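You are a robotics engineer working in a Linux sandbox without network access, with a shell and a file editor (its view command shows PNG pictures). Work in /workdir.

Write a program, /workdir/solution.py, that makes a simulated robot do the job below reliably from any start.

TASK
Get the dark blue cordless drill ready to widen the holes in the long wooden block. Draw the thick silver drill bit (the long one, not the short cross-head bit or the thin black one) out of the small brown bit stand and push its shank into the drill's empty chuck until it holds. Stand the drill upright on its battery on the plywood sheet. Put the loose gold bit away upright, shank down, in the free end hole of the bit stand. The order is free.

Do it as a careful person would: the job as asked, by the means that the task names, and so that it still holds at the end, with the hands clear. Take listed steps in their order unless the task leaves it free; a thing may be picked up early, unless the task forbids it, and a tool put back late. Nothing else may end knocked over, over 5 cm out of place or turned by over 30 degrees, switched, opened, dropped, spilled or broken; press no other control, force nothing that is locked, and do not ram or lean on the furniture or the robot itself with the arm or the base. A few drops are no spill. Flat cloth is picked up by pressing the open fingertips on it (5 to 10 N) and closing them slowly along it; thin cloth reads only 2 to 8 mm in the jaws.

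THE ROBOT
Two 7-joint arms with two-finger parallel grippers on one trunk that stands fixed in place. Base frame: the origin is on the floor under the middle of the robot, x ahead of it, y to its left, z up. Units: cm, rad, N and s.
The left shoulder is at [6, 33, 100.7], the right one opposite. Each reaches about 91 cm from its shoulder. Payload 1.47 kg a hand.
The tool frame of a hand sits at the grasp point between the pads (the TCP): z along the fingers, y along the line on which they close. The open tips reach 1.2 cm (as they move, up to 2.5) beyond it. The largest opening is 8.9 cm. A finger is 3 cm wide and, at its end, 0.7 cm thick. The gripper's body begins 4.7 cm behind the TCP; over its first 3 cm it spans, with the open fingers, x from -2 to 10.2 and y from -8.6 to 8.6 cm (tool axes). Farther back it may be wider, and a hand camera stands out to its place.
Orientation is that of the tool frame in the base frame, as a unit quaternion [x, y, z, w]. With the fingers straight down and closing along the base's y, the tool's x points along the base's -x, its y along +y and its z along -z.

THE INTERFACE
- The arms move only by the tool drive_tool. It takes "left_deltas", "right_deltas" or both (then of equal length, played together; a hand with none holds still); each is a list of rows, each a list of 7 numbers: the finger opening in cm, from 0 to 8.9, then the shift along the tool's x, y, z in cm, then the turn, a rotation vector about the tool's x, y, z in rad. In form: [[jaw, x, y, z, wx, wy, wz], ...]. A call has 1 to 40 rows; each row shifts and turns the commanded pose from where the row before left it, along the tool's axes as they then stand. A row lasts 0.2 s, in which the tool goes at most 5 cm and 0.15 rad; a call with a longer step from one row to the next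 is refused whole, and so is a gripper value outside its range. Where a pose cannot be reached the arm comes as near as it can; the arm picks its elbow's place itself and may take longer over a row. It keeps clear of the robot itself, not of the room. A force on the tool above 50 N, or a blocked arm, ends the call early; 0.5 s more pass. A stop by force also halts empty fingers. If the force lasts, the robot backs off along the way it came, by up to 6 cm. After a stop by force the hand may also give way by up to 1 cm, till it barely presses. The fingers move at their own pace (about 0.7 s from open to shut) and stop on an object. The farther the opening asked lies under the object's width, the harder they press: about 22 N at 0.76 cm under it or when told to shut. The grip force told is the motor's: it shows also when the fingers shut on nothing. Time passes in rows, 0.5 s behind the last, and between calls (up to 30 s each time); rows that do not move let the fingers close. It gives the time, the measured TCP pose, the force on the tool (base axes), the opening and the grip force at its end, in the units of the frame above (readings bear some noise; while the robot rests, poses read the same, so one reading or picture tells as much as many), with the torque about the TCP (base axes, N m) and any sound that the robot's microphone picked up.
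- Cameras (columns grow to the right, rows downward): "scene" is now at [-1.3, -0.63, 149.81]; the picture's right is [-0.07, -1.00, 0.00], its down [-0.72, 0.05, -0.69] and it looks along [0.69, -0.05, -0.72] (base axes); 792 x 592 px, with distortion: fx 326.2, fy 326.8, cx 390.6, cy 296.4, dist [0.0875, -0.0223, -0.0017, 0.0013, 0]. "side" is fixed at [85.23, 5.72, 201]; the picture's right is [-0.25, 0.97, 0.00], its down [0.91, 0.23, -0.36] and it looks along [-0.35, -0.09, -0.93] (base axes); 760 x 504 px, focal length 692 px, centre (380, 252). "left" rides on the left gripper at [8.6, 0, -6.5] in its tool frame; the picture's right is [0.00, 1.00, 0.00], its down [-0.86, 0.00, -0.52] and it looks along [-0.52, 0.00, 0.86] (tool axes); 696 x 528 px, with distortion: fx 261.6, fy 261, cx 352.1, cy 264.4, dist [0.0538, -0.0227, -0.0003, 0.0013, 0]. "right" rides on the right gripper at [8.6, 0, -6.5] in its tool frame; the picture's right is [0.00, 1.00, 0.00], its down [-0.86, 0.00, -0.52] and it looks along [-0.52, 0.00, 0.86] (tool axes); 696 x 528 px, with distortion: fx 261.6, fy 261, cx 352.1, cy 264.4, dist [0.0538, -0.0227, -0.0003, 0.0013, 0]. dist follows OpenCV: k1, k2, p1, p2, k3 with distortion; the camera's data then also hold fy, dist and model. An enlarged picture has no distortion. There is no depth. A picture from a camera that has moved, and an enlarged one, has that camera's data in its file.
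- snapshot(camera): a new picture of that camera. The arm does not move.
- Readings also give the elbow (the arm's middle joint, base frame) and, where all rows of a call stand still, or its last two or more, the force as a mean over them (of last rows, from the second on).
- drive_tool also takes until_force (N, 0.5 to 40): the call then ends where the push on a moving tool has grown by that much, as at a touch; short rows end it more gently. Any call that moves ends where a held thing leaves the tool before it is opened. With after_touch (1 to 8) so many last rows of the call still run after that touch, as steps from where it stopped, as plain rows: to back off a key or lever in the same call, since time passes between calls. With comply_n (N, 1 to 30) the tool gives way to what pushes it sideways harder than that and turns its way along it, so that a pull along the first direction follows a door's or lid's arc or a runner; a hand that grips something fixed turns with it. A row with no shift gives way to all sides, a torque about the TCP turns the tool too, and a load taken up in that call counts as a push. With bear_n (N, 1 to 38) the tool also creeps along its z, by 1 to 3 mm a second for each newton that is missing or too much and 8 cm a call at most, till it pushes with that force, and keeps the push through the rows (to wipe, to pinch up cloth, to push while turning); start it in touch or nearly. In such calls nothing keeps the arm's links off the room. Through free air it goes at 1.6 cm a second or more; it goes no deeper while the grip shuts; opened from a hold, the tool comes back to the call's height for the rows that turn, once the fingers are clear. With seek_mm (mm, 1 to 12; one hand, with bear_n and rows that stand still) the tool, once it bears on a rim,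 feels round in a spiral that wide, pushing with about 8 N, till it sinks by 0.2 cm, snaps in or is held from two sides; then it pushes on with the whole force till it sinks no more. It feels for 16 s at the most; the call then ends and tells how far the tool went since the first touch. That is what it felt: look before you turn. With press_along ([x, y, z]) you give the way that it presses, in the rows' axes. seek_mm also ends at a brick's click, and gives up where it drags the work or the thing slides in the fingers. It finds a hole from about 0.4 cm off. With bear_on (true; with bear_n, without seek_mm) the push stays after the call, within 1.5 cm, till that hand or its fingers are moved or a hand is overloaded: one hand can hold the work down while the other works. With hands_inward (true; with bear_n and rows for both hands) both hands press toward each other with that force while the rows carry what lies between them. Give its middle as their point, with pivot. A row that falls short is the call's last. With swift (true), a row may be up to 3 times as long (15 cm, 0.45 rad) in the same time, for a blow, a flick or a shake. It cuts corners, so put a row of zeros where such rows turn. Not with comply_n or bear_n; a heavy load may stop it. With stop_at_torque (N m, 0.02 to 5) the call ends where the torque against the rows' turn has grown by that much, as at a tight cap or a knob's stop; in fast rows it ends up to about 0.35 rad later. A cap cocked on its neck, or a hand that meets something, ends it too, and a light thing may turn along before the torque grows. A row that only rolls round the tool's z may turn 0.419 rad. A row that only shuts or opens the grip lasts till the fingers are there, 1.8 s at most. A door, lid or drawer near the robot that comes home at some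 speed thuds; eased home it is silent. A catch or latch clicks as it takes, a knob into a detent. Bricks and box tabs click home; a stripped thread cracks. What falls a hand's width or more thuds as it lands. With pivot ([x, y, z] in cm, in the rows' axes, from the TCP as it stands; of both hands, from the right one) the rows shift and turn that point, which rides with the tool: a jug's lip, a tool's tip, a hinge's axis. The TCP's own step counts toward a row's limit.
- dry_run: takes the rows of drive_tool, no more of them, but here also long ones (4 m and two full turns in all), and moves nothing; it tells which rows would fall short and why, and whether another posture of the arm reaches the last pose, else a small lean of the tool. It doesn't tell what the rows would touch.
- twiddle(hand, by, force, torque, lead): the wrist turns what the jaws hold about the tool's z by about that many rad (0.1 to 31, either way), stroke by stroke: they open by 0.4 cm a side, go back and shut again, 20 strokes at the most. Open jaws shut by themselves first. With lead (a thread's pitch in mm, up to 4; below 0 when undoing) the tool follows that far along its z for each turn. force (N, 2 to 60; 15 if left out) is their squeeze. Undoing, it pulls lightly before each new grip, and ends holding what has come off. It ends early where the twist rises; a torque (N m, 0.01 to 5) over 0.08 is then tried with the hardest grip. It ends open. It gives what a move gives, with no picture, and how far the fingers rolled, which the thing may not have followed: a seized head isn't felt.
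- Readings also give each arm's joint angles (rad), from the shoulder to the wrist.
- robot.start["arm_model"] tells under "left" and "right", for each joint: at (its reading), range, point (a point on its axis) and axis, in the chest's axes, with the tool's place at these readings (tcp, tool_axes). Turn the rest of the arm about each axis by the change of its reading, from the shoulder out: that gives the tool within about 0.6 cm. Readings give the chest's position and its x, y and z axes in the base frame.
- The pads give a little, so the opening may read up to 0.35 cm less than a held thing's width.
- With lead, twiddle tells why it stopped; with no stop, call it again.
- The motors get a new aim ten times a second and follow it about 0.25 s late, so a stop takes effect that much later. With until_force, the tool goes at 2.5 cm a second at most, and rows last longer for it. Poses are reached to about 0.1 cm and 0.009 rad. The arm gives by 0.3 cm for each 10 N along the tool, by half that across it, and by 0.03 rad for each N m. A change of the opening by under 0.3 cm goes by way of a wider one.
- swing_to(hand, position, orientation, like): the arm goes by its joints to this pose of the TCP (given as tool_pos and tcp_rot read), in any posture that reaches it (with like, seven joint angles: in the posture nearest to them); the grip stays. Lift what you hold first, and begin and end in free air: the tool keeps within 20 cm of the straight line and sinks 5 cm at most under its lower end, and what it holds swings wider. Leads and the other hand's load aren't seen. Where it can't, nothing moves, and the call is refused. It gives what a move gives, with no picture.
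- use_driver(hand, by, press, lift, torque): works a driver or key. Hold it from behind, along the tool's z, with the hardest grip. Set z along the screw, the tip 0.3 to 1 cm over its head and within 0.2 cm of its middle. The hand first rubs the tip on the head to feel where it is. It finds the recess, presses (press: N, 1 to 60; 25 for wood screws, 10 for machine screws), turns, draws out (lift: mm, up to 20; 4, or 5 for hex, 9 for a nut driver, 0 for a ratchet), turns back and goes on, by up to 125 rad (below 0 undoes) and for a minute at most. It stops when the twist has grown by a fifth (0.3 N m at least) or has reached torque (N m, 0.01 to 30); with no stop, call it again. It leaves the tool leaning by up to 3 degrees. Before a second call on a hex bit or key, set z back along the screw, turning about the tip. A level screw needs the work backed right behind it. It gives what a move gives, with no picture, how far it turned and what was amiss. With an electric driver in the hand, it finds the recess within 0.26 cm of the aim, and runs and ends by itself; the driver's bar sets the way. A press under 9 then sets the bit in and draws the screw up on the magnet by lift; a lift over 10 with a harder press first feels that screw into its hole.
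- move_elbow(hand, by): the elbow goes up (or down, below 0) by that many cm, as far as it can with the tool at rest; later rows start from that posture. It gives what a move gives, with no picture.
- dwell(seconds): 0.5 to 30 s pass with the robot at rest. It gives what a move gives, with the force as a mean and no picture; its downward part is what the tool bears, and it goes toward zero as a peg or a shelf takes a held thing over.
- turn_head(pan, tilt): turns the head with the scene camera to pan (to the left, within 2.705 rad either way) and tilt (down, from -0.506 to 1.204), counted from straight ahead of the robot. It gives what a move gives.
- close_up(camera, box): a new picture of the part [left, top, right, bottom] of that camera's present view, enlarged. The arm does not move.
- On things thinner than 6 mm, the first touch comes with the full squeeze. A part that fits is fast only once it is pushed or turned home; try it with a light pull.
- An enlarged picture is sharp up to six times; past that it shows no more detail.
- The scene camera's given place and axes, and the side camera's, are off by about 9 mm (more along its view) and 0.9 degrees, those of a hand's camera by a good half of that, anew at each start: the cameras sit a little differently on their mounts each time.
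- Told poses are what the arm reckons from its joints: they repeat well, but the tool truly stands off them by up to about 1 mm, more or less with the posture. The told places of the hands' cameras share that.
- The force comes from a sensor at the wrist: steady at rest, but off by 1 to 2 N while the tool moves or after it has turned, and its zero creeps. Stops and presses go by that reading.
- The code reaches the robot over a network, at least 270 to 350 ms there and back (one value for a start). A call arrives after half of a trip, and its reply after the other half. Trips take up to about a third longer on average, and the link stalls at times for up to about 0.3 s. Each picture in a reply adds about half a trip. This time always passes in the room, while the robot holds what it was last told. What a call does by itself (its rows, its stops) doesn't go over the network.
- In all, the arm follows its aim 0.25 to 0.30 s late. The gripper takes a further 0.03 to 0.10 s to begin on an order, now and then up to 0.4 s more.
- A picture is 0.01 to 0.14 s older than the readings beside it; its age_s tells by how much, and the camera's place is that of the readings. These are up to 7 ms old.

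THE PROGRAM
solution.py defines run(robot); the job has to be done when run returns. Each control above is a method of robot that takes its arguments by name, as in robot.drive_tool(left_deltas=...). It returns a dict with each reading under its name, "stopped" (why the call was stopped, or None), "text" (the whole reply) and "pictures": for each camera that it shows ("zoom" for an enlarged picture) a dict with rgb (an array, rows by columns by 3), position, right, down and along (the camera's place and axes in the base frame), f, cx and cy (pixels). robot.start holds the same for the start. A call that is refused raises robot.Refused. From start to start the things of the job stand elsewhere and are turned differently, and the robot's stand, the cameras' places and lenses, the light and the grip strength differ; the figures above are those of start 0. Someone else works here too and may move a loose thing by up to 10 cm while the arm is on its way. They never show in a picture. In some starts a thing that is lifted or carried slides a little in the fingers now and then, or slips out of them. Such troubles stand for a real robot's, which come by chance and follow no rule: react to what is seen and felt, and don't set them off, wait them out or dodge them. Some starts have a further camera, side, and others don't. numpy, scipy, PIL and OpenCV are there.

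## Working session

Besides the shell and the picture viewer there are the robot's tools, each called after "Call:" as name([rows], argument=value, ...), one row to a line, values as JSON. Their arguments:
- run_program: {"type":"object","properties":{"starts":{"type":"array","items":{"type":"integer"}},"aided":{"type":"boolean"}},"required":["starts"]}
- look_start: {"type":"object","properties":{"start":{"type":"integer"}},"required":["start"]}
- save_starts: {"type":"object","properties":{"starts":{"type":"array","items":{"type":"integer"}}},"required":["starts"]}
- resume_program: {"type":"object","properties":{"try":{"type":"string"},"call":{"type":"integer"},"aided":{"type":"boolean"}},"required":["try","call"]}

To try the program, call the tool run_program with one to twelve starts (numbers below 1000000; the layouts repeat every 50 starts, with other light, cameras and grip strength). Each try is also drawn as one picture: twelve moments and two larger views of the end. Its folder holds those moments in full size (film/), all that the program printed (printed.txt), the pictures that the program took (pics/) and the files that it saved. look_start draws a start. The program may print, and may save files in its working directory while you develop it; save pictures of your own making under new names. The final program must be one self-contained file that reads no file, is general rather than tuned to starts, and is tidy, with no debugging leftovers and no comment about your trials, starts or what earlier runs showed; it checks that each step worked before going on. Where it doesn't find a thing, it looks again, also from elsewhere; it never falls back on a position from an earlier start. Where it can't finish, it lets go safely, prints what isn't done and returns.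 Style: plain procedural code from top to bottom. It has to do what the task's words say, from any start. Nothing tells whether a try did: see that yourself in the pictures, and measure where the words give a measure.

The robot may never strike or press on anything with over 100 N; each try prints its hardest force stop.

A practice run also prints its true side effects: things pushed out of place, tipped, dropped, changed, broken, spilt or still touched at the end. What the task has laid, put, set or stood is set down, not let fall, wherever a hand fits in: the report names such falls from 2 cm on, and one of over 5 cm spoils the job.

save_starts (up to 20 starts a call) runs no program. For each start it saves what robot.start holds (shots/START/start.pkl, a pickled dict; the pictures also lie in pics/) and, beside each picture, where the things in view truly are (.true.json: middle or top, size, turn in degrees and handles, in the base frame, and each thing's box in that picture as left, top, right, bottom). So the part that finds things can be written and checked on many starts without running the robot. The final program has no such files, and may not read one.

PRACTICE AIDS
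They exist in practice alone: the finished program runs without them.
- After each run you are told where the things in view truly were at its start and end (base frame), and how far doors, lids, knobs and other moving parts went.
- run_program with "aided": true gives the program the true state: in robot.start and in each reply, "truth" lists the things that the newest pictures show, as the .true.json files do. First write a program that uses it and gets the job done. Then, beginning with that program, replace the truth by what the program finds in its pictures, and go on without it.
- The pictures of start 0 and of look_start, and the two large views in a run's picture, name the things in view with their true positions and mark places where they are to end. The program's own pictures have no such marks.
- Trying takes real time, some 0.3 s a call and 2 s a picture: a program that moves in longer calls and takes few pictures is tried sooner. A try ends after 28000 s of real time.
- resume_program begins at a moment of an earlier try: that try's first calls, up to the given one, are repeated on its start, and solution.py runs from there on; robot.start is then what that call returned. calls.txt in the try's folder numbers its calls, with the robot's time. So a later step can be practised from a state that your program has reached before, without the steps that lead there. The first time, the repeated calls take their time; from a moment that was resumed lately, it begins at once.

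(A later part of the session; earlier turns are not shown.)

```bash
cd /workdir; ls; cat src/a_head.py; cat src/b_geom.py
```

```text
base.py
kin.py
m1.py
m2.py
mont.py
pics
runs
shots
solution.py
src
start0
t1.py
tab.py
v
x1.py
x2.py
x3.py
x4.py
x5.py
x6.py
xl.py
"""Stand the drill on the plywood, fit the silver bit into its chuck and put the gold bit away.

Lengths are in cm in the base frame; a pose is a pair (position, rotation matrix).
"""
import itertools

import cv2
import numpy as np
from scipy import ndimage
from scipy.optimize import least_squares, minimize
from scipy.spatial.transform import Rotation

UP = np.array([0.0, 0.0, 1.0])
WIDE = 8.9                      # largest finger opening
FINGER_END = 2.45               # tips of nearly shut fingers beyond the TCP


class Trouble(Exception):
    """A step did not work."""


# ---------------------------------------------------------------- geometry

def unit(v):
    v = np.asarray(v, float)
    return v / np.linalg.norm(v, axis=-1, keepdims=True)


def turn(axis, angle):
    return Rotation.from_rotvec(np.multiply.outer(angle, axis)).as_matrix()


def turn_between(first, second):
    """The rotation vector, in the first frame's axes, that leads to the second."""
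    return Rotation.from_matrix(first.T @ second).as_rotvec()


def apply(rotations, vectors):
    return np.einsum('...ij,...j->...i', rotations, vectors)


def heading(yaw):
    return np.stack([np.cos(yaw), np.sin(yaw), np.zeros_like(yaw)], -1)


def yaw_of(v):
    return np.arctan2(v[1], v[0])


def wrap(angle):
    return (angle + np.pi) % (2 * np.pi) - np.pi


def pointing(yaw, pitch, roll=0.0):
    """Tool axes with the fingers toward yaw and pitch below level; without roll the camera is on top."""
    return Rotation.from_euler('ZYZ', [yaw, np.pi / 2 + pitch, np.pi + roll]).as_matrix()


def between(first, second, step, swing, eased=False):
    """Poses after the first up to the second, evenly spaced or with a gentle start and stop."""
    shift, spin = second[0] - first[0], turn_between(first[1], second[1])
    count = int(max(np.linalg.norm(shift) / step, np.linalg.norm(spin) / swing)) + 1
    parts = np.linspace(0, 1, count + 1)
    if eased:
        parts = (1 - np.cos(np.linspace(0, np.pi, min(count + 10, 40) + 1))) / 2
    return [(first[0] + shift * part, first[1] @ turn(spin, part)) for part in parts[1:]]


# ---------------------------------------------------------------- arm model and clearance

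def forward(model, joints):
    """TCP, tool axes, joint points and joint axes for rows of joint angles."""
    joints = np.atleast_2d(joints)
    rotation, shift = np.tile(np.eye(3), (len(joints), 1, 1)), np.zeros((len(joints), 3))
    points, axes = [], []
    for point, axis, angles in zip(model['point'], model['axis'], (joints - model['at']).T):
        points.append(rotation @ point + shift)
        axes.append(rotation @ axis)
        rotation = rotation @ turn(axis, angles)
        shift = points[-1] - rotation @ point
    return rotation @ model['tcp'] + shift, rotation @ model['tool_axes'].T, np.stack(points, 1), np.stack(axes, 1)


def angle_about(axis, u, v):
    return np.arctan2(np.cross(u, v) @ axis, np.sum(u * v, -1) - (u @ axis) * (v @ axis))


def two_turns(a, b, u, v, sign):
    """Angles about the square axes b and then a that take u to v, and whether there are any."""
    rest = np.sum(u * u, -1) - (v @ a) ** 2 - (u @ b) ** 2
    middle = np.outer(v @ a, a) + np.outer(u @ b, b) + np.outer(sign * np.sqrt(np.maximum(rest, 0)), np.cross(a, b))
    return angle_about(a, middle, v), angle_about(b, u, middle), rest >= 0


def postures(model, pose):
    """Joint angles that reach a pose, sampled over the last joint's range."""
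    axis, point = model['axis'], model['point']
    low, high = model['range'].T
    grid = np.meshgrid(np.linspace(low[6], high[6], 120) - model['at'][6], [1, -1], [1, -1])
    q7, wrist_side, shoulder_side = (g.ravel() for g in grid)
    whole, last = pose[1] @ model['tool_axes'], turn(axis[6], q7)
    span = last @ (whole.T @ (point[0] - pose[0]) + model['tcp'] - point[6]) + point[6] - point[5]
    upper, fore = point[0] - point[3], point[5] - point[3]
    cosine = (upper @ upper + fore @ fore - np.sum(span * span, 1)) / (2 * np.linalg.norm(upper) * np.linalg.norm(fore))
    bend = angle_about(axis[3], upper, fore)
    q4 = np.sign(bend) * np.arccos(np.clip(cosine, -1, 1)) - bend
    q6, q5, solved = two_turns(-axis[5], -axis[4], turn(axis[3], -q4) @ upper - fore, span, wrist_side)
    root = whole @ (turn(axis[3], q4) @ turn(axis[4], q5) @ turn(axis[5], q6) @ last).transpose(0, 2, 1)
    q1, q2, _ = two_turns(axis[0], axis[1], np.tile(axis[2], (len(root), 1)), root @ axis[2], shoulder_side)
    q3 = angle_about(axis[2], axis[1], (turn(axis[0], q1) @ turn(axis[1], q2)).transpose(0, 2, 1) @ root @ axis[1])
    joints = (np.column_stack([q1, q2, q3, q4, q5, q6, q7]) + model['at'] - low) % (2 * np.pi) + low
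    return joints[solved & (abs(cosine) < 1) & (joints > low + 0.2).all(1) & (joints < high - 0.2).all(1)]


def follow(model, joints, pose):
    """Least joint motion to a nearby pose, and what is still missing from it."""
    for _ in range(3):
        tcp, tool, points, axes = forward(model, joints)
        miss = np.hstack([(pose[0] - tcp) / 30, np.cross(tool, pose[1][None], axis=1).sum(2) / 2])
        effect = np.concatenate([np.cross(axes, tcp[:, None] - points) / 30, axes], 2)
        damped = effect.transpose(0, 2, 1) @ effect + 0.002 * np.eye(6)
        joints = joints + (effect @ np.linalg.solve(damped, miss[..., None]))[..., 0]
    return joints, np.linalg.norm(miss, axis=1)


def hand_balls(opening):
    """Balls (x, y, z, radius in tool axes) that cover the gripper and its camera."""
    half = opening / 2
    side = [(x, half + 0.4, z, 0.45) for x in (-1.1, 1.1) for z in (2.0, 0.7, -0.6)]
    side += [(0, half + 0.8, -2, 1.3), (0, half + 2.4, -3.4, 1.1), (0, 4.4 + 0.73 * half, -4.8, 1.0),
             (0, 2.9, -7, 2.7), (0, 2.2, -10, 3.3), (0, 1.4, -13.5, 3.9)]
    middle = [(0, 0, -7, 2.7), (0, 0, -17, 4.6), (0, 0, -21, 4.4), (0, 0, -25.5, 5), (9, 0, -8.3, 2.3), (5.5, 0, -11, 1.3)]
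    return np.array(side + [(x, -y, z, r) for x, y, z, r in side] + middle)


def arm_balls(model, joints, opening):
    """Centres and radii of the balls that cover the hand and, with room to spare, the arm."""
    tcp, tool, points, axes = forward(model, joints)
    hand = hand_balls(opening)
    elbow, wrist = points[:, 3], points[:, 5]
    fore = axes[:, 4] * np.sum((elbow - wrist) * axes[:, 4], 1, keepdims=True)
    links = [(elbow, 10), ((elbow + points[:, 0]) / 2, 9), (wrist + fore, 8), (wrist + 0.75 * fore, 8), (wrist + 0.5 * fore, 8)]
    links += [(wrist + part * fore + side * axes[:, 5], 6.5) for part in (0, 0.25) for side in (-4, 4)]
    centres = np.concatenate([tcp[:, None] + hand[:, :3] @ tool.transpose(0, 2, 1), np.stack([c for c, _ in links], 1)], 1)
    return centres, np.r_[hand[:, 3], [r for _, r in links]]


def room_gap(world, centres, radii, ignore=()):
    """Least distance from balls to the desk and the known things, each an upright box."""
    gap = centres[..., 2] - world['desk'] + np.where(radii < 0.5, 3, 0)
    for name, (top, half, yaw) in world['boxes'].items():
        if name not in ignore:
            local = (centres - top) @ turn(UP, yaw)
            outside = np.concatenate([abs(local[..., :2]) - half, local[..., 2:]], -1)
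            gap = np.minimum(gap, np.linalg.norm(np.maximum(outside, 0), axis=-1) + np.minimum(outside.max(-1), 0))
    return (gap - radii).min(-1)


def arm_gap(world, hand, joints, opening, ignore=()):
    """Least distance of an arm in these postures from the room and from the other arm."""
    centres, radii = arm_balls(world['model'][hand], joints, opening)
    other = 'right' if hand == 'left' else 'left'
    others, sizes = arm_balls(world['model'][other], joints_now(world, other), world['read'][other + '_opening'])
    apart = np.linalg.norm(centres[:, :, None] - others[0], axis=-1) - radii[:, None] - sizes
    return np.minimum(room_gap(world, centres, radii, ignore), apart.min((1, 2)))


def strain(model, joints):
    """How awkward postures are: near joint limits, stretched out, or with the elbow low."""
    low, high = model['range'].T
    near = np.maximum(0.55 - np.minimum(joints - low, high - joints), 0)
    points = forward(model, joints)[2]
    sag = np.maximum(points[:, 0, 2] + 10 - points[:, 3, 2], 0)
    return (25 * (near ** 2).sum(1) + 25 * np.maximum(0.85 - joints[:, 3], 0) ** 2 + 0.3 * joints[:, 2] ** 2
            + 0.05 * sag ** 2 + 100 * (near.max(1) > 0.37))


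def rate_path(world, hand, path, opening, ignore=(), starts=None):
    """The best posture from which the arm can go straight from pose to pose, and its cost."""
    model = world['model'][hand]
    if starts is None:
        starts = postures(model, path[0])
        if len(starts) == 0:
            return None, np.inf
        starts = starts[np.argsort(strain(model, starts))[:40]]
    joints, gap, worst = starts, arm_gap(world, hand, starts, opening, ignore), strain(model, starts)
    for first, second in zip(path, path[1:]):
        for pose in between(first, second, 3.0, 0.12):
            after, miss = follow(model, joints, pose)
            jerk = np.maximum(abs(after - joints).max(1) - 0.25, 0)
            worst = np.maximum(worst, strain(model, after) + 30 * jerk + 100 * (miss > 0.01))
            joints, gap = after, np.minimum(gap, arm_gap(world, hand, after, opening, ignore))
    cost = worst + 2 * np.maximum(2 - gap, 0) ** 2 + 100 * (gap < 0.2)
    cost += 0.04 * ((starts - joints_now(world, hand)) ** 2).sum(1)
    return starts[cost.argmin()], cost.min()


def choose_path(world, hand, options, opening, ignore=()):
    """Of (own cost, path, tag) options, the best as (posture, path, tag, cost)."""
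    best = (None, None, None, 90)
    balls = hand_balls(opening)
    for own, path, tag in sorted(options, key=lambda option: option[0]):
        gap = min(room_gap(world, place + balls[:, :3] @ tool.T, balls[:, 3], ignore) for place, tool in path)
        if gap > 0.2 and own + 2 * max(2 - gap, 0) ** 2 < best[3] - 0.3:
            start, cost = rate_path(world, hand, path, opening, ignore)
            if own + cost < best[3]:
                best = (start, path, tag, own + cost)
    if best[0] is None:
        raise Trouble(f'the {hand} arm has no clear way there')
    return best


# ---------------------------------------------------------------- moving

def joints_now(world, hand):
    return np.array(world['read'][hand + '_joint angles'])


def pose_now(world, hand):
    read = world['read']
    return np.array(read[hand + '_tool_pos']), Rotation.from_quat(read[hand + '_tcp_rot']).as_matrix()


def force_now(world, hand):
    return np.array(world['read'][hand + '_contact_force'])


def play(world, hand, rows, **options):
    """Run rows without their finger opening; tell whether the call was stopped."""
    rows = [[world['jaw'][hand], *map(float, row)] for row in rows]
    for first in range(0, len(rows), 40):
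        world['read'] = world['robot'].drive_tool(**{hand + '_deltas': rows[first:first + 40]}, **options)
        if world['read']['stopped']:
            return True
    return False


def rest(world, hand, rows=2):
    play(world, hand, [np.zeros(6)] * rows)


def set_jaw(world, hand, opening):
    world['jaw'][hand] = opening
    rest(world, hand, 3)
    return world['read'][hand + '_opening']


def glide(world, hand, path, step=3.0, swing=0.1, eased=False, **options):
    """Go straight from pose to pose; tell whether the move was stopped."""
    poses = [pose_now(world, hand)]
    for pose in path:
        poses += between(poses[-1], pose, step, swing, eased)
    rows = [np.r_[a[1].T @ (b[0] - a[0]), turn_between(a[1], b[1])] for a, b in zip(poses, poses[1:])]
    return play(world, hand, rows, **options)


def shift_by(world, hand, shift, step=2.0, **options):
    place, tool = pose_now(world, hand)
    return glide(world, hand, [(place + shift, tool)], step, **options)


def travel(world, hand, goal):
    """Go by the joints to a posture, on a detour where the direct way is not clear."""
    model, start = world['model'][hand], joints_now(world, hand)
    opening = world['read'][hand + '_opening']
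    low, high = model['range'].T
    random = np.random.default_rng(0)
    ends = arm_gap(world, hand, [start, goal], opening)
    wanted = np.minimum(np.minimum(ends[0] + 0.3 * np.arange(40), ends[1] + 0.3 * np.arange(40)[::-1]) - 0.5, 9)
    best, least = None, np.inf
    for spread in np.linspace(0, 0.8, 150):
        via = np.clip((start + goal) / 2 + spread * random.normal(size=7), low + 0.25, high - 0.25)
        way = np.vstack([np.linspace(start, via, 20), np.linspace(via, goal, 20)])
        gap = arm_gap(world, hand, way, opening)
        tcp = forward(model, way)[0]
        detour = np.linalg.norm(np.diff(tcp, axis=0), axis=1).sum() - np.linalg.norm(tcp[-1] - tcp[0])
        cost = max((wanted - gap).max(), 0) + spread + 0.03 * detour
        if cost < least and gap.min() > min(ends.min() - 0.5, 2):
            best, least = way, cost
        if least < spread + 0.3:
            break
    if best is None:
        raise Trouble(f'the {hand} arm has no clear way to its next posture')
    done = 0
    while done < 39:
        for stop in range(39, done, -1):
            tcp, tool = forward(model, best[done:stop + 1])[:2]
            straight = abs(best[done:stop + 1] - np.linspace(best[done], best[stop], len(tcp))).max() < 0.08
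            bulge = np.linalg.norm(tcp - np.linspace(tcp[0], tcp[-1], len(tcp)), axis=1).max()
            if straight and bulge < 15 and tcp[:, 2].min() > min(tcp[0, 2], tcp[-1, 2]) - 3:
                break
        world['read'] = world['robot'].swing_to(hand=hand, position=tcp[-1].tolist(), like=best[stop].tolist(),
                                                orientation=Rotation.from_matrix(tool[-1]).as_quat().tolist())
        if world['read']['stopped']:
            raise Trouble(f'the {hand} arm was stopped on its way')
        done = stop


def reach(world, hand, options, opening, ignore=()):
    """Bring the hand to the beginning of the best of these paths; give that path and its tag."""
    start, path, tag, _ = choose_path(world, hand, options, opening, ignore)
    travel(world, hand, start)
    return path, tag


def new_world(robot):
    start = robot.start
    models = {}
    for hand in ('left', 'right'):
        model = {key: np.array(value, float) for key, value in start['arm_model'][hand].items()}
        model['axis'] = unit(model['axis'])
        model['point'] += start['chest position']
        model['tcp'] += start['chest position']
        models[hand] = model
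    return {'robot': robot, 'read': start, 'model': models, 'jaw': {'left': WIDE, 'right': WIDE}, 'boxes': {}, 'desk': 75.0}
```

```bash
cd /workdir; cat src/dbg.py; echo ------; cat src/wrap.py; echo ------; cat xl.py; echo -----; cat mont.py; echo -----; cat m1.py; echo ----; cat x3.py
```

```text
# ---- development wrapper
import pickle, time, sys
np.set_printoptions(precision=2, suppress=True, linewidth=170)
class Spy:
    def __init__(s, r): s.r=r; s.start=r.start; s.Refused=r.Refused; s.n=0; s.last=r.start; s.log=[]
    def __getattr__(s, name):
        f=getattr(s.r,name)
        def g(**k):
            st=[]; fr=sys._getframe(1)
            while fr and fr.f_code.co_name not in('run','real_run'): st.append(fr.f_code.co_name); fr=fr.f_back
            try: r=f(**k)
            except s.Refused as e:
                print('   # REFUSED',name,e); raise
            s.n+=1
            h=k.get('hand') or ('left' if 'left_deltas' in k else 'right' if 'right_deltas' in k else None)
            if 't' in r: s.last=r
            s.log.append((s.n,name,{a:b for a,b in r.items() if a!='pictures'}))
            if h and 't' in r:
                ex={a[-11:]:b for a,b in r.items() if a not in s.start and 'joints allow' not in a and 'stopped' not in a and ('mean' not in a or h in a)}
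                print('   #',s.n,'<'.join(st[:4]),h[0],'t',r['t'],r[h+'_tool_pos'],'F',r[h+'_contact_force'],'op',r[h+'_opening'],r[h+'_finger_force'],'q',np.array(r[h+'_joint angles']).round(1),(r['stopped'] or '').replace('the force on the tool changed by as much as was asked','TOUCH').split('; the comm')[0][8:],ex or '')
            elif name in('snapshot','close_up'): print('   #',s.n,name,k)
            return r
        return g
def T(world,n):
    return [t for t in world['read']['truth'] if n in t['name']][0]
def tell(world,*names):
    for t in world['read'].get('truth',[]):
        if any(n in t['name'] for n in names): print('   T',*[v for k,v in t.items() if k in('name','centre','yaw','tilt','foot_top_z','now','axis')])
------

real_run=run
def run(robot):
    import contextlib, traceback
    with open('log.txt','w',buffering=1) as f, contextlib.redirect_stdout(f):
        try: real_run(robot)
        except Exception: traceback.print_exc(file=f); print('CRASH',file=sys.stderr)
------
def project(c,P):
    d=np.atleast_2d(P)-c['position']; X=np.c_[d@c['right'],d@c['down'],d@c['along']]
    K=np.array([[c['f'],0,c['cx']],[0,c.get('fy',c['f']),c['cy']],[0,0,1.]])
    return cv2.projectPoints(X,np.zeros(3),np.zeros(3),K,np.array(c.get('dist',np.zeros(5)),float))[0][:,0]
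def look(w,cam,P,half):
    c=w['robot'].snapshot(camera=cam)['pictures'][cam]
    u,v=project(c,P)[0]; H,W=c['rgb'].shape[:2]; hh=half*H/W
    u=np.clip(u,half,W-half); v=np.clip(v,hh,H-hh)
    w['robot'].close_up(camera=cam,box=[int(u-half),int(v-hh),int(u+half),int(v+hh)])
r_=np.radians
-----
import sys,cv2,numpy as np
def mont(ims,out,cols=4,w=400):
    ims=[cv2.imread(i) if isinstance(i,str) else i for i in ims]
    h=int(w*ims[0].shape[0]/ims[0].shape[1])
    ims=[cv2.resize(i,(w,h),interpolation=cv2.INTER_AREA if i.shape[1]>w else cv2.INTER_CUBIC) for i in ims]
    while len(ims)%cols: ims.append(np.zeros_like(ims[0]))
    cv2.imwrite(out,np.vstack([np.hstack(ims[i:i+cols]) for i in range(0,len(ims),cols)]))
if __name__=='__main__':
    mont(sys.argv[4:],sys.argv[1],int(sys.argv[2]),int(sys.argv[3]))
-----
from base import *
def ortho(c,o,ex,ey,W,H,s):
    u,v=np.meshgrid(np.arange(int(W*s))/s,np.arange(int(H*s))/s)
    P=np.array(o)+u[...,None]*np.array(ex)+v[...,None]*np.array(ey)
    uv=project(c,P.reshape(-1,3)).reshape(*u.shape,2).astype(np.float32)
    im=cv2.remap(c['rgb'][...,::-1].copy(),uv[...,0],uv[...,1],cv2.INTER_CUBIC)
    im=(255*(im/255.)**0.6).astype(np.uint8)
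    for i in range(0,int(W)+1):
        for j in range(0,int(H)+1):
            cv2.circle(im,(int(i*s),int(j*s)),2 if i%5==0 and j%5==0 else 1,(0,0,255) if i%5==0 or j%5==0 else (0,255,0),-1)
    return im
L=lambda n:pickle.load(open(f'runs/004_start0/{n}.pkl','rb'))
if __name__=='__main__':
    a=ortho(L('c'),[65,45,110],[0,-1,0],[0,0,-1],20,36,26)
    b=ortho(L('d'),[55,35,110],[1,0,0],[0,0,-1],20,36,26)
    c=ortho(L('cz2'),[65,45,110],[0,-1,0],[0,0,-1],20,36,26)
    cv2.imwrite('v/a.jpg',np.hstack([a,b,c]))
    print(L('c')['position'],L('d')['position'])
----
def project(c,P):
    d=np.atleast_2d(P)-c['position']; X=np.c_[d@c['right'],d@c['down'],d@c['along']]
    K=np.array([[c['f'],0,c['cx']],[0,c.get('fy',c['f']),c['cy']],[0,0,1.]])
    return cv2.projectPoints(X,np.zeros(3),np.zeros(3),K,np.array(c.get('dist',np.zeros(5)),float))[0][:,0]
def look(w,cam,P,half):
    c=w['robot'].snapshot(camera=cam)['pictures'][cam]
    u,v=project(c,P)[0]; H,W=c['rgb'].shape[:2]; hh=half*H/W
    u=np.clip(u,half,W-half); v=np.clip(v,hh,H-hh)
    w['robot'].close_up(camera=cam,box=[int(u-half),int(v-hh),int(u+half),int(v+hh)])
r_=np.radians
def run(robot):
    robot=Spy(robot); w=new_world(robot)
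    w['boxes']={'block':(np.array([55.6,-4.2,85.1]),np.array([18,4.5]),0.),'drill':(np.array([65,33.5,108.1]),np.array([3.5,5]),0.),'stand':(np.array([60,14.3,85.5]),np.array([4,.5]),0.)}
    reach(w,'right',[(0,[(np.array([42,-50,112.]),pointing(r_(60),r_(30)))],0)],WIDE)
    g=np.array([65,35.1,100.8]); e=np.array([58,-22,102.]); op=[]
    for a in (0,10,20,30):
        R=pointing(r_(a),r_(12)); R2=pointing(r_(a-105),r_(12))
        op.append((a*.01,[(g-10*R[:,2],R),(g,R),(g+13*UP,R),(e+12*UP,R2),(e,R2),(e-10*R2[:,2],R2)],a))
    t=time.process_time()
    for o in op: print(o[2],rate_path(w,'left',o[1],WIDE,['drill']))
    print(time.process_time()-t)
    p,a=reach(w,'left',op,WIDE,['drill'])
    glide(w,'left',[p[1]],2); rest(w,'left',4); set_jaw(w,'left',0)
    glide(w,'left',[p[2]],1.5); rest(w,'left',8); tell(w,'cordless')
    glide(w,'left',[p[3],(p[4][0]+2*UP,p[4][1])],2,0.06); rest(w,'left',8); tell(w,'cordless')
    shift_by(w,'left',-4*UP,0.2,until_force=6); tell(w,'cordless')
    shift_by(w,'left',-1.5*UP,0.08,until_force=14,comply_n=1.5); tell(w,'cordless')
    rest(w,'left',3)
    set_jaw(w,'left',WIDE); tell(w,'cordless')
    glide(w,'left',[p[5]],2)
    d=T(w,'chuck'); ax=unit(d['axis']); c=np.array(d['pivot'])-2.4*ax
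    w['boxes']['drill']=(c+1.6*ax+2*UP,np.array([5,3.5]),yaw_of(ax))
    g=c-5.4*UP; R=pointing(yaw_of(ax)-r_(90),r_(12))
    p,a=reach(w,'right',[(0,[(g-10*R[:,2],R),(g,R)],0)],WIDE,['drill']) if 0 else (0,0)
    b=np.array([60.15,14.4,83.7]); set_jaw(w,'left',2.4)
    p,a=reach(w,'left',[(0,[(b+8*UP,pointing(r_(y),r_(90))),(b,pointing(r_(y),r_(90)))],y) for y in(3,183)],2.4,['stand'])
    glide(w,'left',[p[1]],1,until_force=5); set_jaw(w,'left',0); tell(w,'silver')
    glide(w,'left',[p[0]],0.7); tell(w,'silver')
    P,Rr=pose_now(w,'left'); look(w,'left',P+Rr[:,2]*4,90); tell(w,'silver')
    pr,a=reach(w,'right',[(0,[(g-10*R[:,2],R),(g,R)],0)],WIDE,['drill'])
    glide(w,'right',[pr[1]],2); set_jaw(w,'right',0); tell(w,'cordless','chuck')
    d=T(w,'chuck'); ax=unit(d['axis']); m=np.array(d['pivot'])+3.4*ax
    op=[(abs(ro)*.01,[(m+ax*(7.7+5),pointing(yaw_of(-ax),0,r_(ro))),(m+ax*5,pointing(yaw_of(-ax),0,r_(ro)))],ro) for ro in(0,45,-45,90,-90)]
    for o in op: print(o[2],rate_path(w,'left',o[1],0.8,['drill']))
    p,a=reach(w,'left',op,0.8,['drill'])
    rest(w,'left'); look(w,'left',m+2.5*ax,70)
    glide(w,'left',[(m+ax*8.7+[0,0.15,0.1],p[0][1])],1); rest(w,'left')
    look(w,'left',m,58); look(w,'right',m+ax,140); look(w,'scene',m,66); rest(w,'left'); tell(w,'silver','chuck')
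    shift_by(w,'left',-ax*3,0.1,until_force=3); tell(w,'silver','chuck')
    play(w,'left',[np.zeros(6)]*5,bear_n=20,seek_mm=5); print(w['read']['text']); tell(w,'silver','chuck')
    look(w,'right',m+ax,140)
    rest(w,'left',4);tell(w,'silver','chuck')
    shift_by(w,'left',ax*1,0.05,until_force=5); tell(w,'silver','chuck')
    set_jaw(w,'left',3); shift_by(w,'left',ax*8); tell(w,'silver','chuck')
    set_jaw(w,'right',WIDE); glide(w,'right',[pr[0]],2); tell(w,'silver','chuck','cordless')
    look(w,'right',m+ax,140)
```

```bash
cd /workdir; cat x4.py; echo -----; cat x6.py; ls runs; ls shots/0 shots/0/pics; cat shots/0/pics/*scene*.true.json
```

```text
def rel(w,tag):
    t=T(w,'cordless'); P,R=pose_now(w,'left'); c=T(w,'chuck')
    print('REL',tag,R.T@(np.array(c['pivot'])-P),'dz',round(t['centre'][2]-P[2],2),'yaw',round(np.degrees(wrap(r_(t['yaw'])-yaw_of(R[:,2])))),'tilt',t['tilt'],'op',w['read']['left_opening'],w['read']['left_finger_force'],force_now(w,'left'))
def run(robot):
    robot=Spy(robot); w=new_world(robot)
    w['boxes']={'block':(np.array([55.6,-4.2,85.1]),np.array([18,4.5]),0.),'drill':(np.array([65,33.5,108.1]),np.array([3.5,5]),0.),'stand':(np.array([44.8,31.4,85.5]),np.array([4,.5]),r_(-23))}
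    reach(w,'right',[(0,[(np.array([42,-50,112.]),pointing(r_(60),r_(30)))],0)],WIDE)
    g=np.array([65.3,35.1,102.5]); e=np.array([58,-22,103.7]); op=[]
    for a in (5,10):
        R=pointing(r_(a),r_(12)); R2=pointing(r_(a-100),r_(12))
        op.append((a*.01,[(g-10*R[:,2],R),(g,R),(g+13*UP,R),(e+12*UP,R2),(e,R2),(e-10*R2[:,2],R2)],a))
    p,a=reach(w,'left',op,WIDE,['drill'])
    glide(w,'left',[p[1]],2); set_jaw(w,'left',0); robot.snapshot(camera='left')
    rel(w,'grip')
    glide(w,'left',[p[2]],2,eased=True); rel(w,'lift')
    glide(w,'left',[p[3]],1,eased=True); rel(w,'carry')
    glide(w,'left',[(p[4][0]+2.5*UP,p[4][1])],2,eased=True); rel(w,'low')
    shift_by(w,'left',-4*UP,0.2,until_force=6); rel(w,'touch')
    shift_by(w,'left',-0.4*UP,0.15); rel(w,'lower')
    for j,dz in((6.8,1.3),(WIDE,0)):
        set_jaw(w,'left',j); rel(w,'ajar'); shift_by(w,'left',-dz*UP,0.3)
        for i in range(10):
            rest(w,'left',3); F=np.array(w['read']['left_mean force']); rel(w,F)
            if np.linalg.norm(F)<0.8: break
            shift_by(w,'left',0.7*unit(F),0.3)
    rel(w,'open')
    shift_by(w,'left',-10*heading(yaw_of(p[4][1][:,2])));tell(w,'cordless','chuck')
    w['boxes']['drill']=(e+5*UP,np.array([6,5]),0)
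    set_jaw(w,'left',2.2)
    pit=r_(70); R=pointing(np.pi,pit,np.pi); d=np.array([1.,0,0]); end=np.array([50.0,20,75.33])
    corner=end+7.3*d; corner[2]=75; tcp=corner-R@[1.5,0,2.45]
    p,a=reach(w,'left',[(0,[(tcp+8*UP,R),(tcp,R)],0)],2.2)
    look(w,'left',end+4*d,110)
    glide(w,'left',[(tcp+1*UP,R)],2); shift_by(w,'left',-2*UP,0.08,until_force=3); print(tcp); rest(w,'left')
    shift_by(w,'left',0.12*UP); set_jaw(w,'left',0); tell(w,'gold')
    P,R=pose_now(w,'left'); e_=R.T@(end-P); d_=R.T@d; print(e_,d_)
    look(w,'left',end+4*d,110)
    shift_by(w,'left',8*UP); tell(w,'gold')
    hole=np.array([51.2,28.6,78.4]); op=[]
    for y in range(-180,180,20):
        R=pointing(r_(y),np.pi/2-pit); t=hole-R@e_
        op.append((0,[(t+7*UP,R),(t-2.4*UP,R)],y)); print(y,rate_path(w,'left',op[-1][1],1.6))
    p,a=reach(w,'left',op,1.6); tell(w,'gold'); R=p[0][1]
    glide(w,'left',[(hole-R@e_+1*UP+[0.2,0.2,0],R)],2); tell(w,'gold')
    look(w,'left',hole+2*UP,110)
    y=R[:,1]*np.sign(R[1,1]); Rr=pointing(yaw_of(y),r_(10))
    reach(w,'right',[(0,[(hole-18*y+14*UP,Rr)],0)],WIDE)
    look(w,'right',hole+4*UP,80)
    shift_by(w,'left',-4*UP,0.1,until_force=3); tell(w,'gold','stand')
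    play(w,'left',[np.zeros(6)]*5,bear_n=5,seek_mm=4,press_along=(R.T@-UP).tolist()); tell(w,'gold','stand')
    set_jaw(w,'left',1.8); tell(w,'gold','stand')
    shift_by(w,'left',6*UP); look(w,'right',hole+4*UP,80)
-----
def run(robot):
    robot=Spy(robot); w=new_world(robot)
    o=np.array(T(w,'cordless')['centre'])-[65,33.1,94.4]
    w['boxes']={'block':(np.array([55.6,-4.2,85.1])+o,np.array([18,4.5]),0.),'drill':(np.array([65,33.5,108.1])+o,np.array([3.5,5]),0.)}
    reach(w,'right',[(0,[(np.array([42,-50,112.]),pointing(r_(60),r_(30)))],0)],WIDE)
    set_jaw(w,'left',1.8); first=True
    def st(tag):
        g=T(w,'gold'); print('REL',tag,pose_now(w,'left')[0],force_now(w,'left'),w['read']['left_opening'],w['read']['left_finger_force'],g['centre'],g['yaw'],g['tilt'],(w['read']['stopped'] or '')[25:60])
    for pit,dz in((90,0.05),(80,0.05),(70,0.05),(70,-0.05),(60,-0.05),(70,0.12)):
        g=T(w,'gold'); d=heading(r_(g['yaw']-90)); d*=np.sign(d[0]); end=np.array(g['centre'])-4.75*d
        R=pointing(yaw_of(-d),r_(pit),np.pi)
        corner=end+8*d; corner[2]=75; tcp=corner-R@[1.5,0,2.45]
        if first: reach(w,'left',[(0,[(tcp+8*UP,R),(tcp,R)],0)],2.2); first=False
        glide(w,'left',[(tcp+1.5*UP,R)],2); robot.snapshot(camera='left'); shift_by(w,'left',-2.5*UP,0.1,until_force=3); st(('touch',pit,dz,tcp[2]))
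        shift_by(w,'left',dz*UP); set_jaw(w,'left',0); st('shut')
        shift_by(w,'left',1.5*UP,0.5); rest(w,'left',10); st('lift')
        if w['read']['left_opening']>0.3:
            P=pose_now(w,'left')[0]; R2=turn(np.cross(d,UP),r_(12))@R
            glide(w,'left',[(P+0.8*UP,R2)]); st('tilted')
            for i in range(3): shift_by(w,'left',-0.6*UP,0.2); st('press')
            glide(w,'left',[(P-1.2*UP,R2)])
        set_jaw(w,'left',1.8); shift_by(w,'left',2*UP); robot.snapshot(camera='left'); rest(w,'left')
002_start1
004_start0
005_start0
006_start0
007_start7
008_start0
009_start7
010_start7
011_start21
shots/0:
pics
start.pkl

shots/0/pics:
000_left.json
000_left.png
000_left.true.json
000_right.json
000_right.png
000_right.true.json
000_scene.json
000_scene.png
000_scene.true.json
000_side.json
000_side.png
000_side.true.json
{"time_s": 0.0, "things": [{"name": "drill chuck", "centre": [65.0, 31.0, 106.2], "moves": "turns", "axis": [0.0, -1.0, 0.0], "pivot": [65.0, 32.7, 106.2], "now": -0.0, "shut_open": [0.0, 360.0], "box": [227, 216, 246, 229]}, {"name": "cordless angle drill", "centre": [65.0, 33.1, 94.4], "size": [11.9, 7.0, 27.4], "yaw": -90.0, "tilt": 0, "foot_top_z": [80.6, 108.1], "box": [207, 213, 285, 310]}, {"name": "plywood sheet", "top": [62.0, -22.0, 76.2], "size": [54.0, 40.0], "yaw": 90.0}, {"name": "gold drill bit", "centre": [54.8, 20.0, 75.3], "size": [0.7, 0.7, 9.5], "yaw": 90.0, "tilt": 90, "foot_top_z": [75.0, 75.7], "box": [305, 324, 311, 353]}, {"name": "first bit stand hole", "top": [53.2, 14.0, 76.0], "size": [0.9, 0.9], "yaw": -177.0}]}
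```

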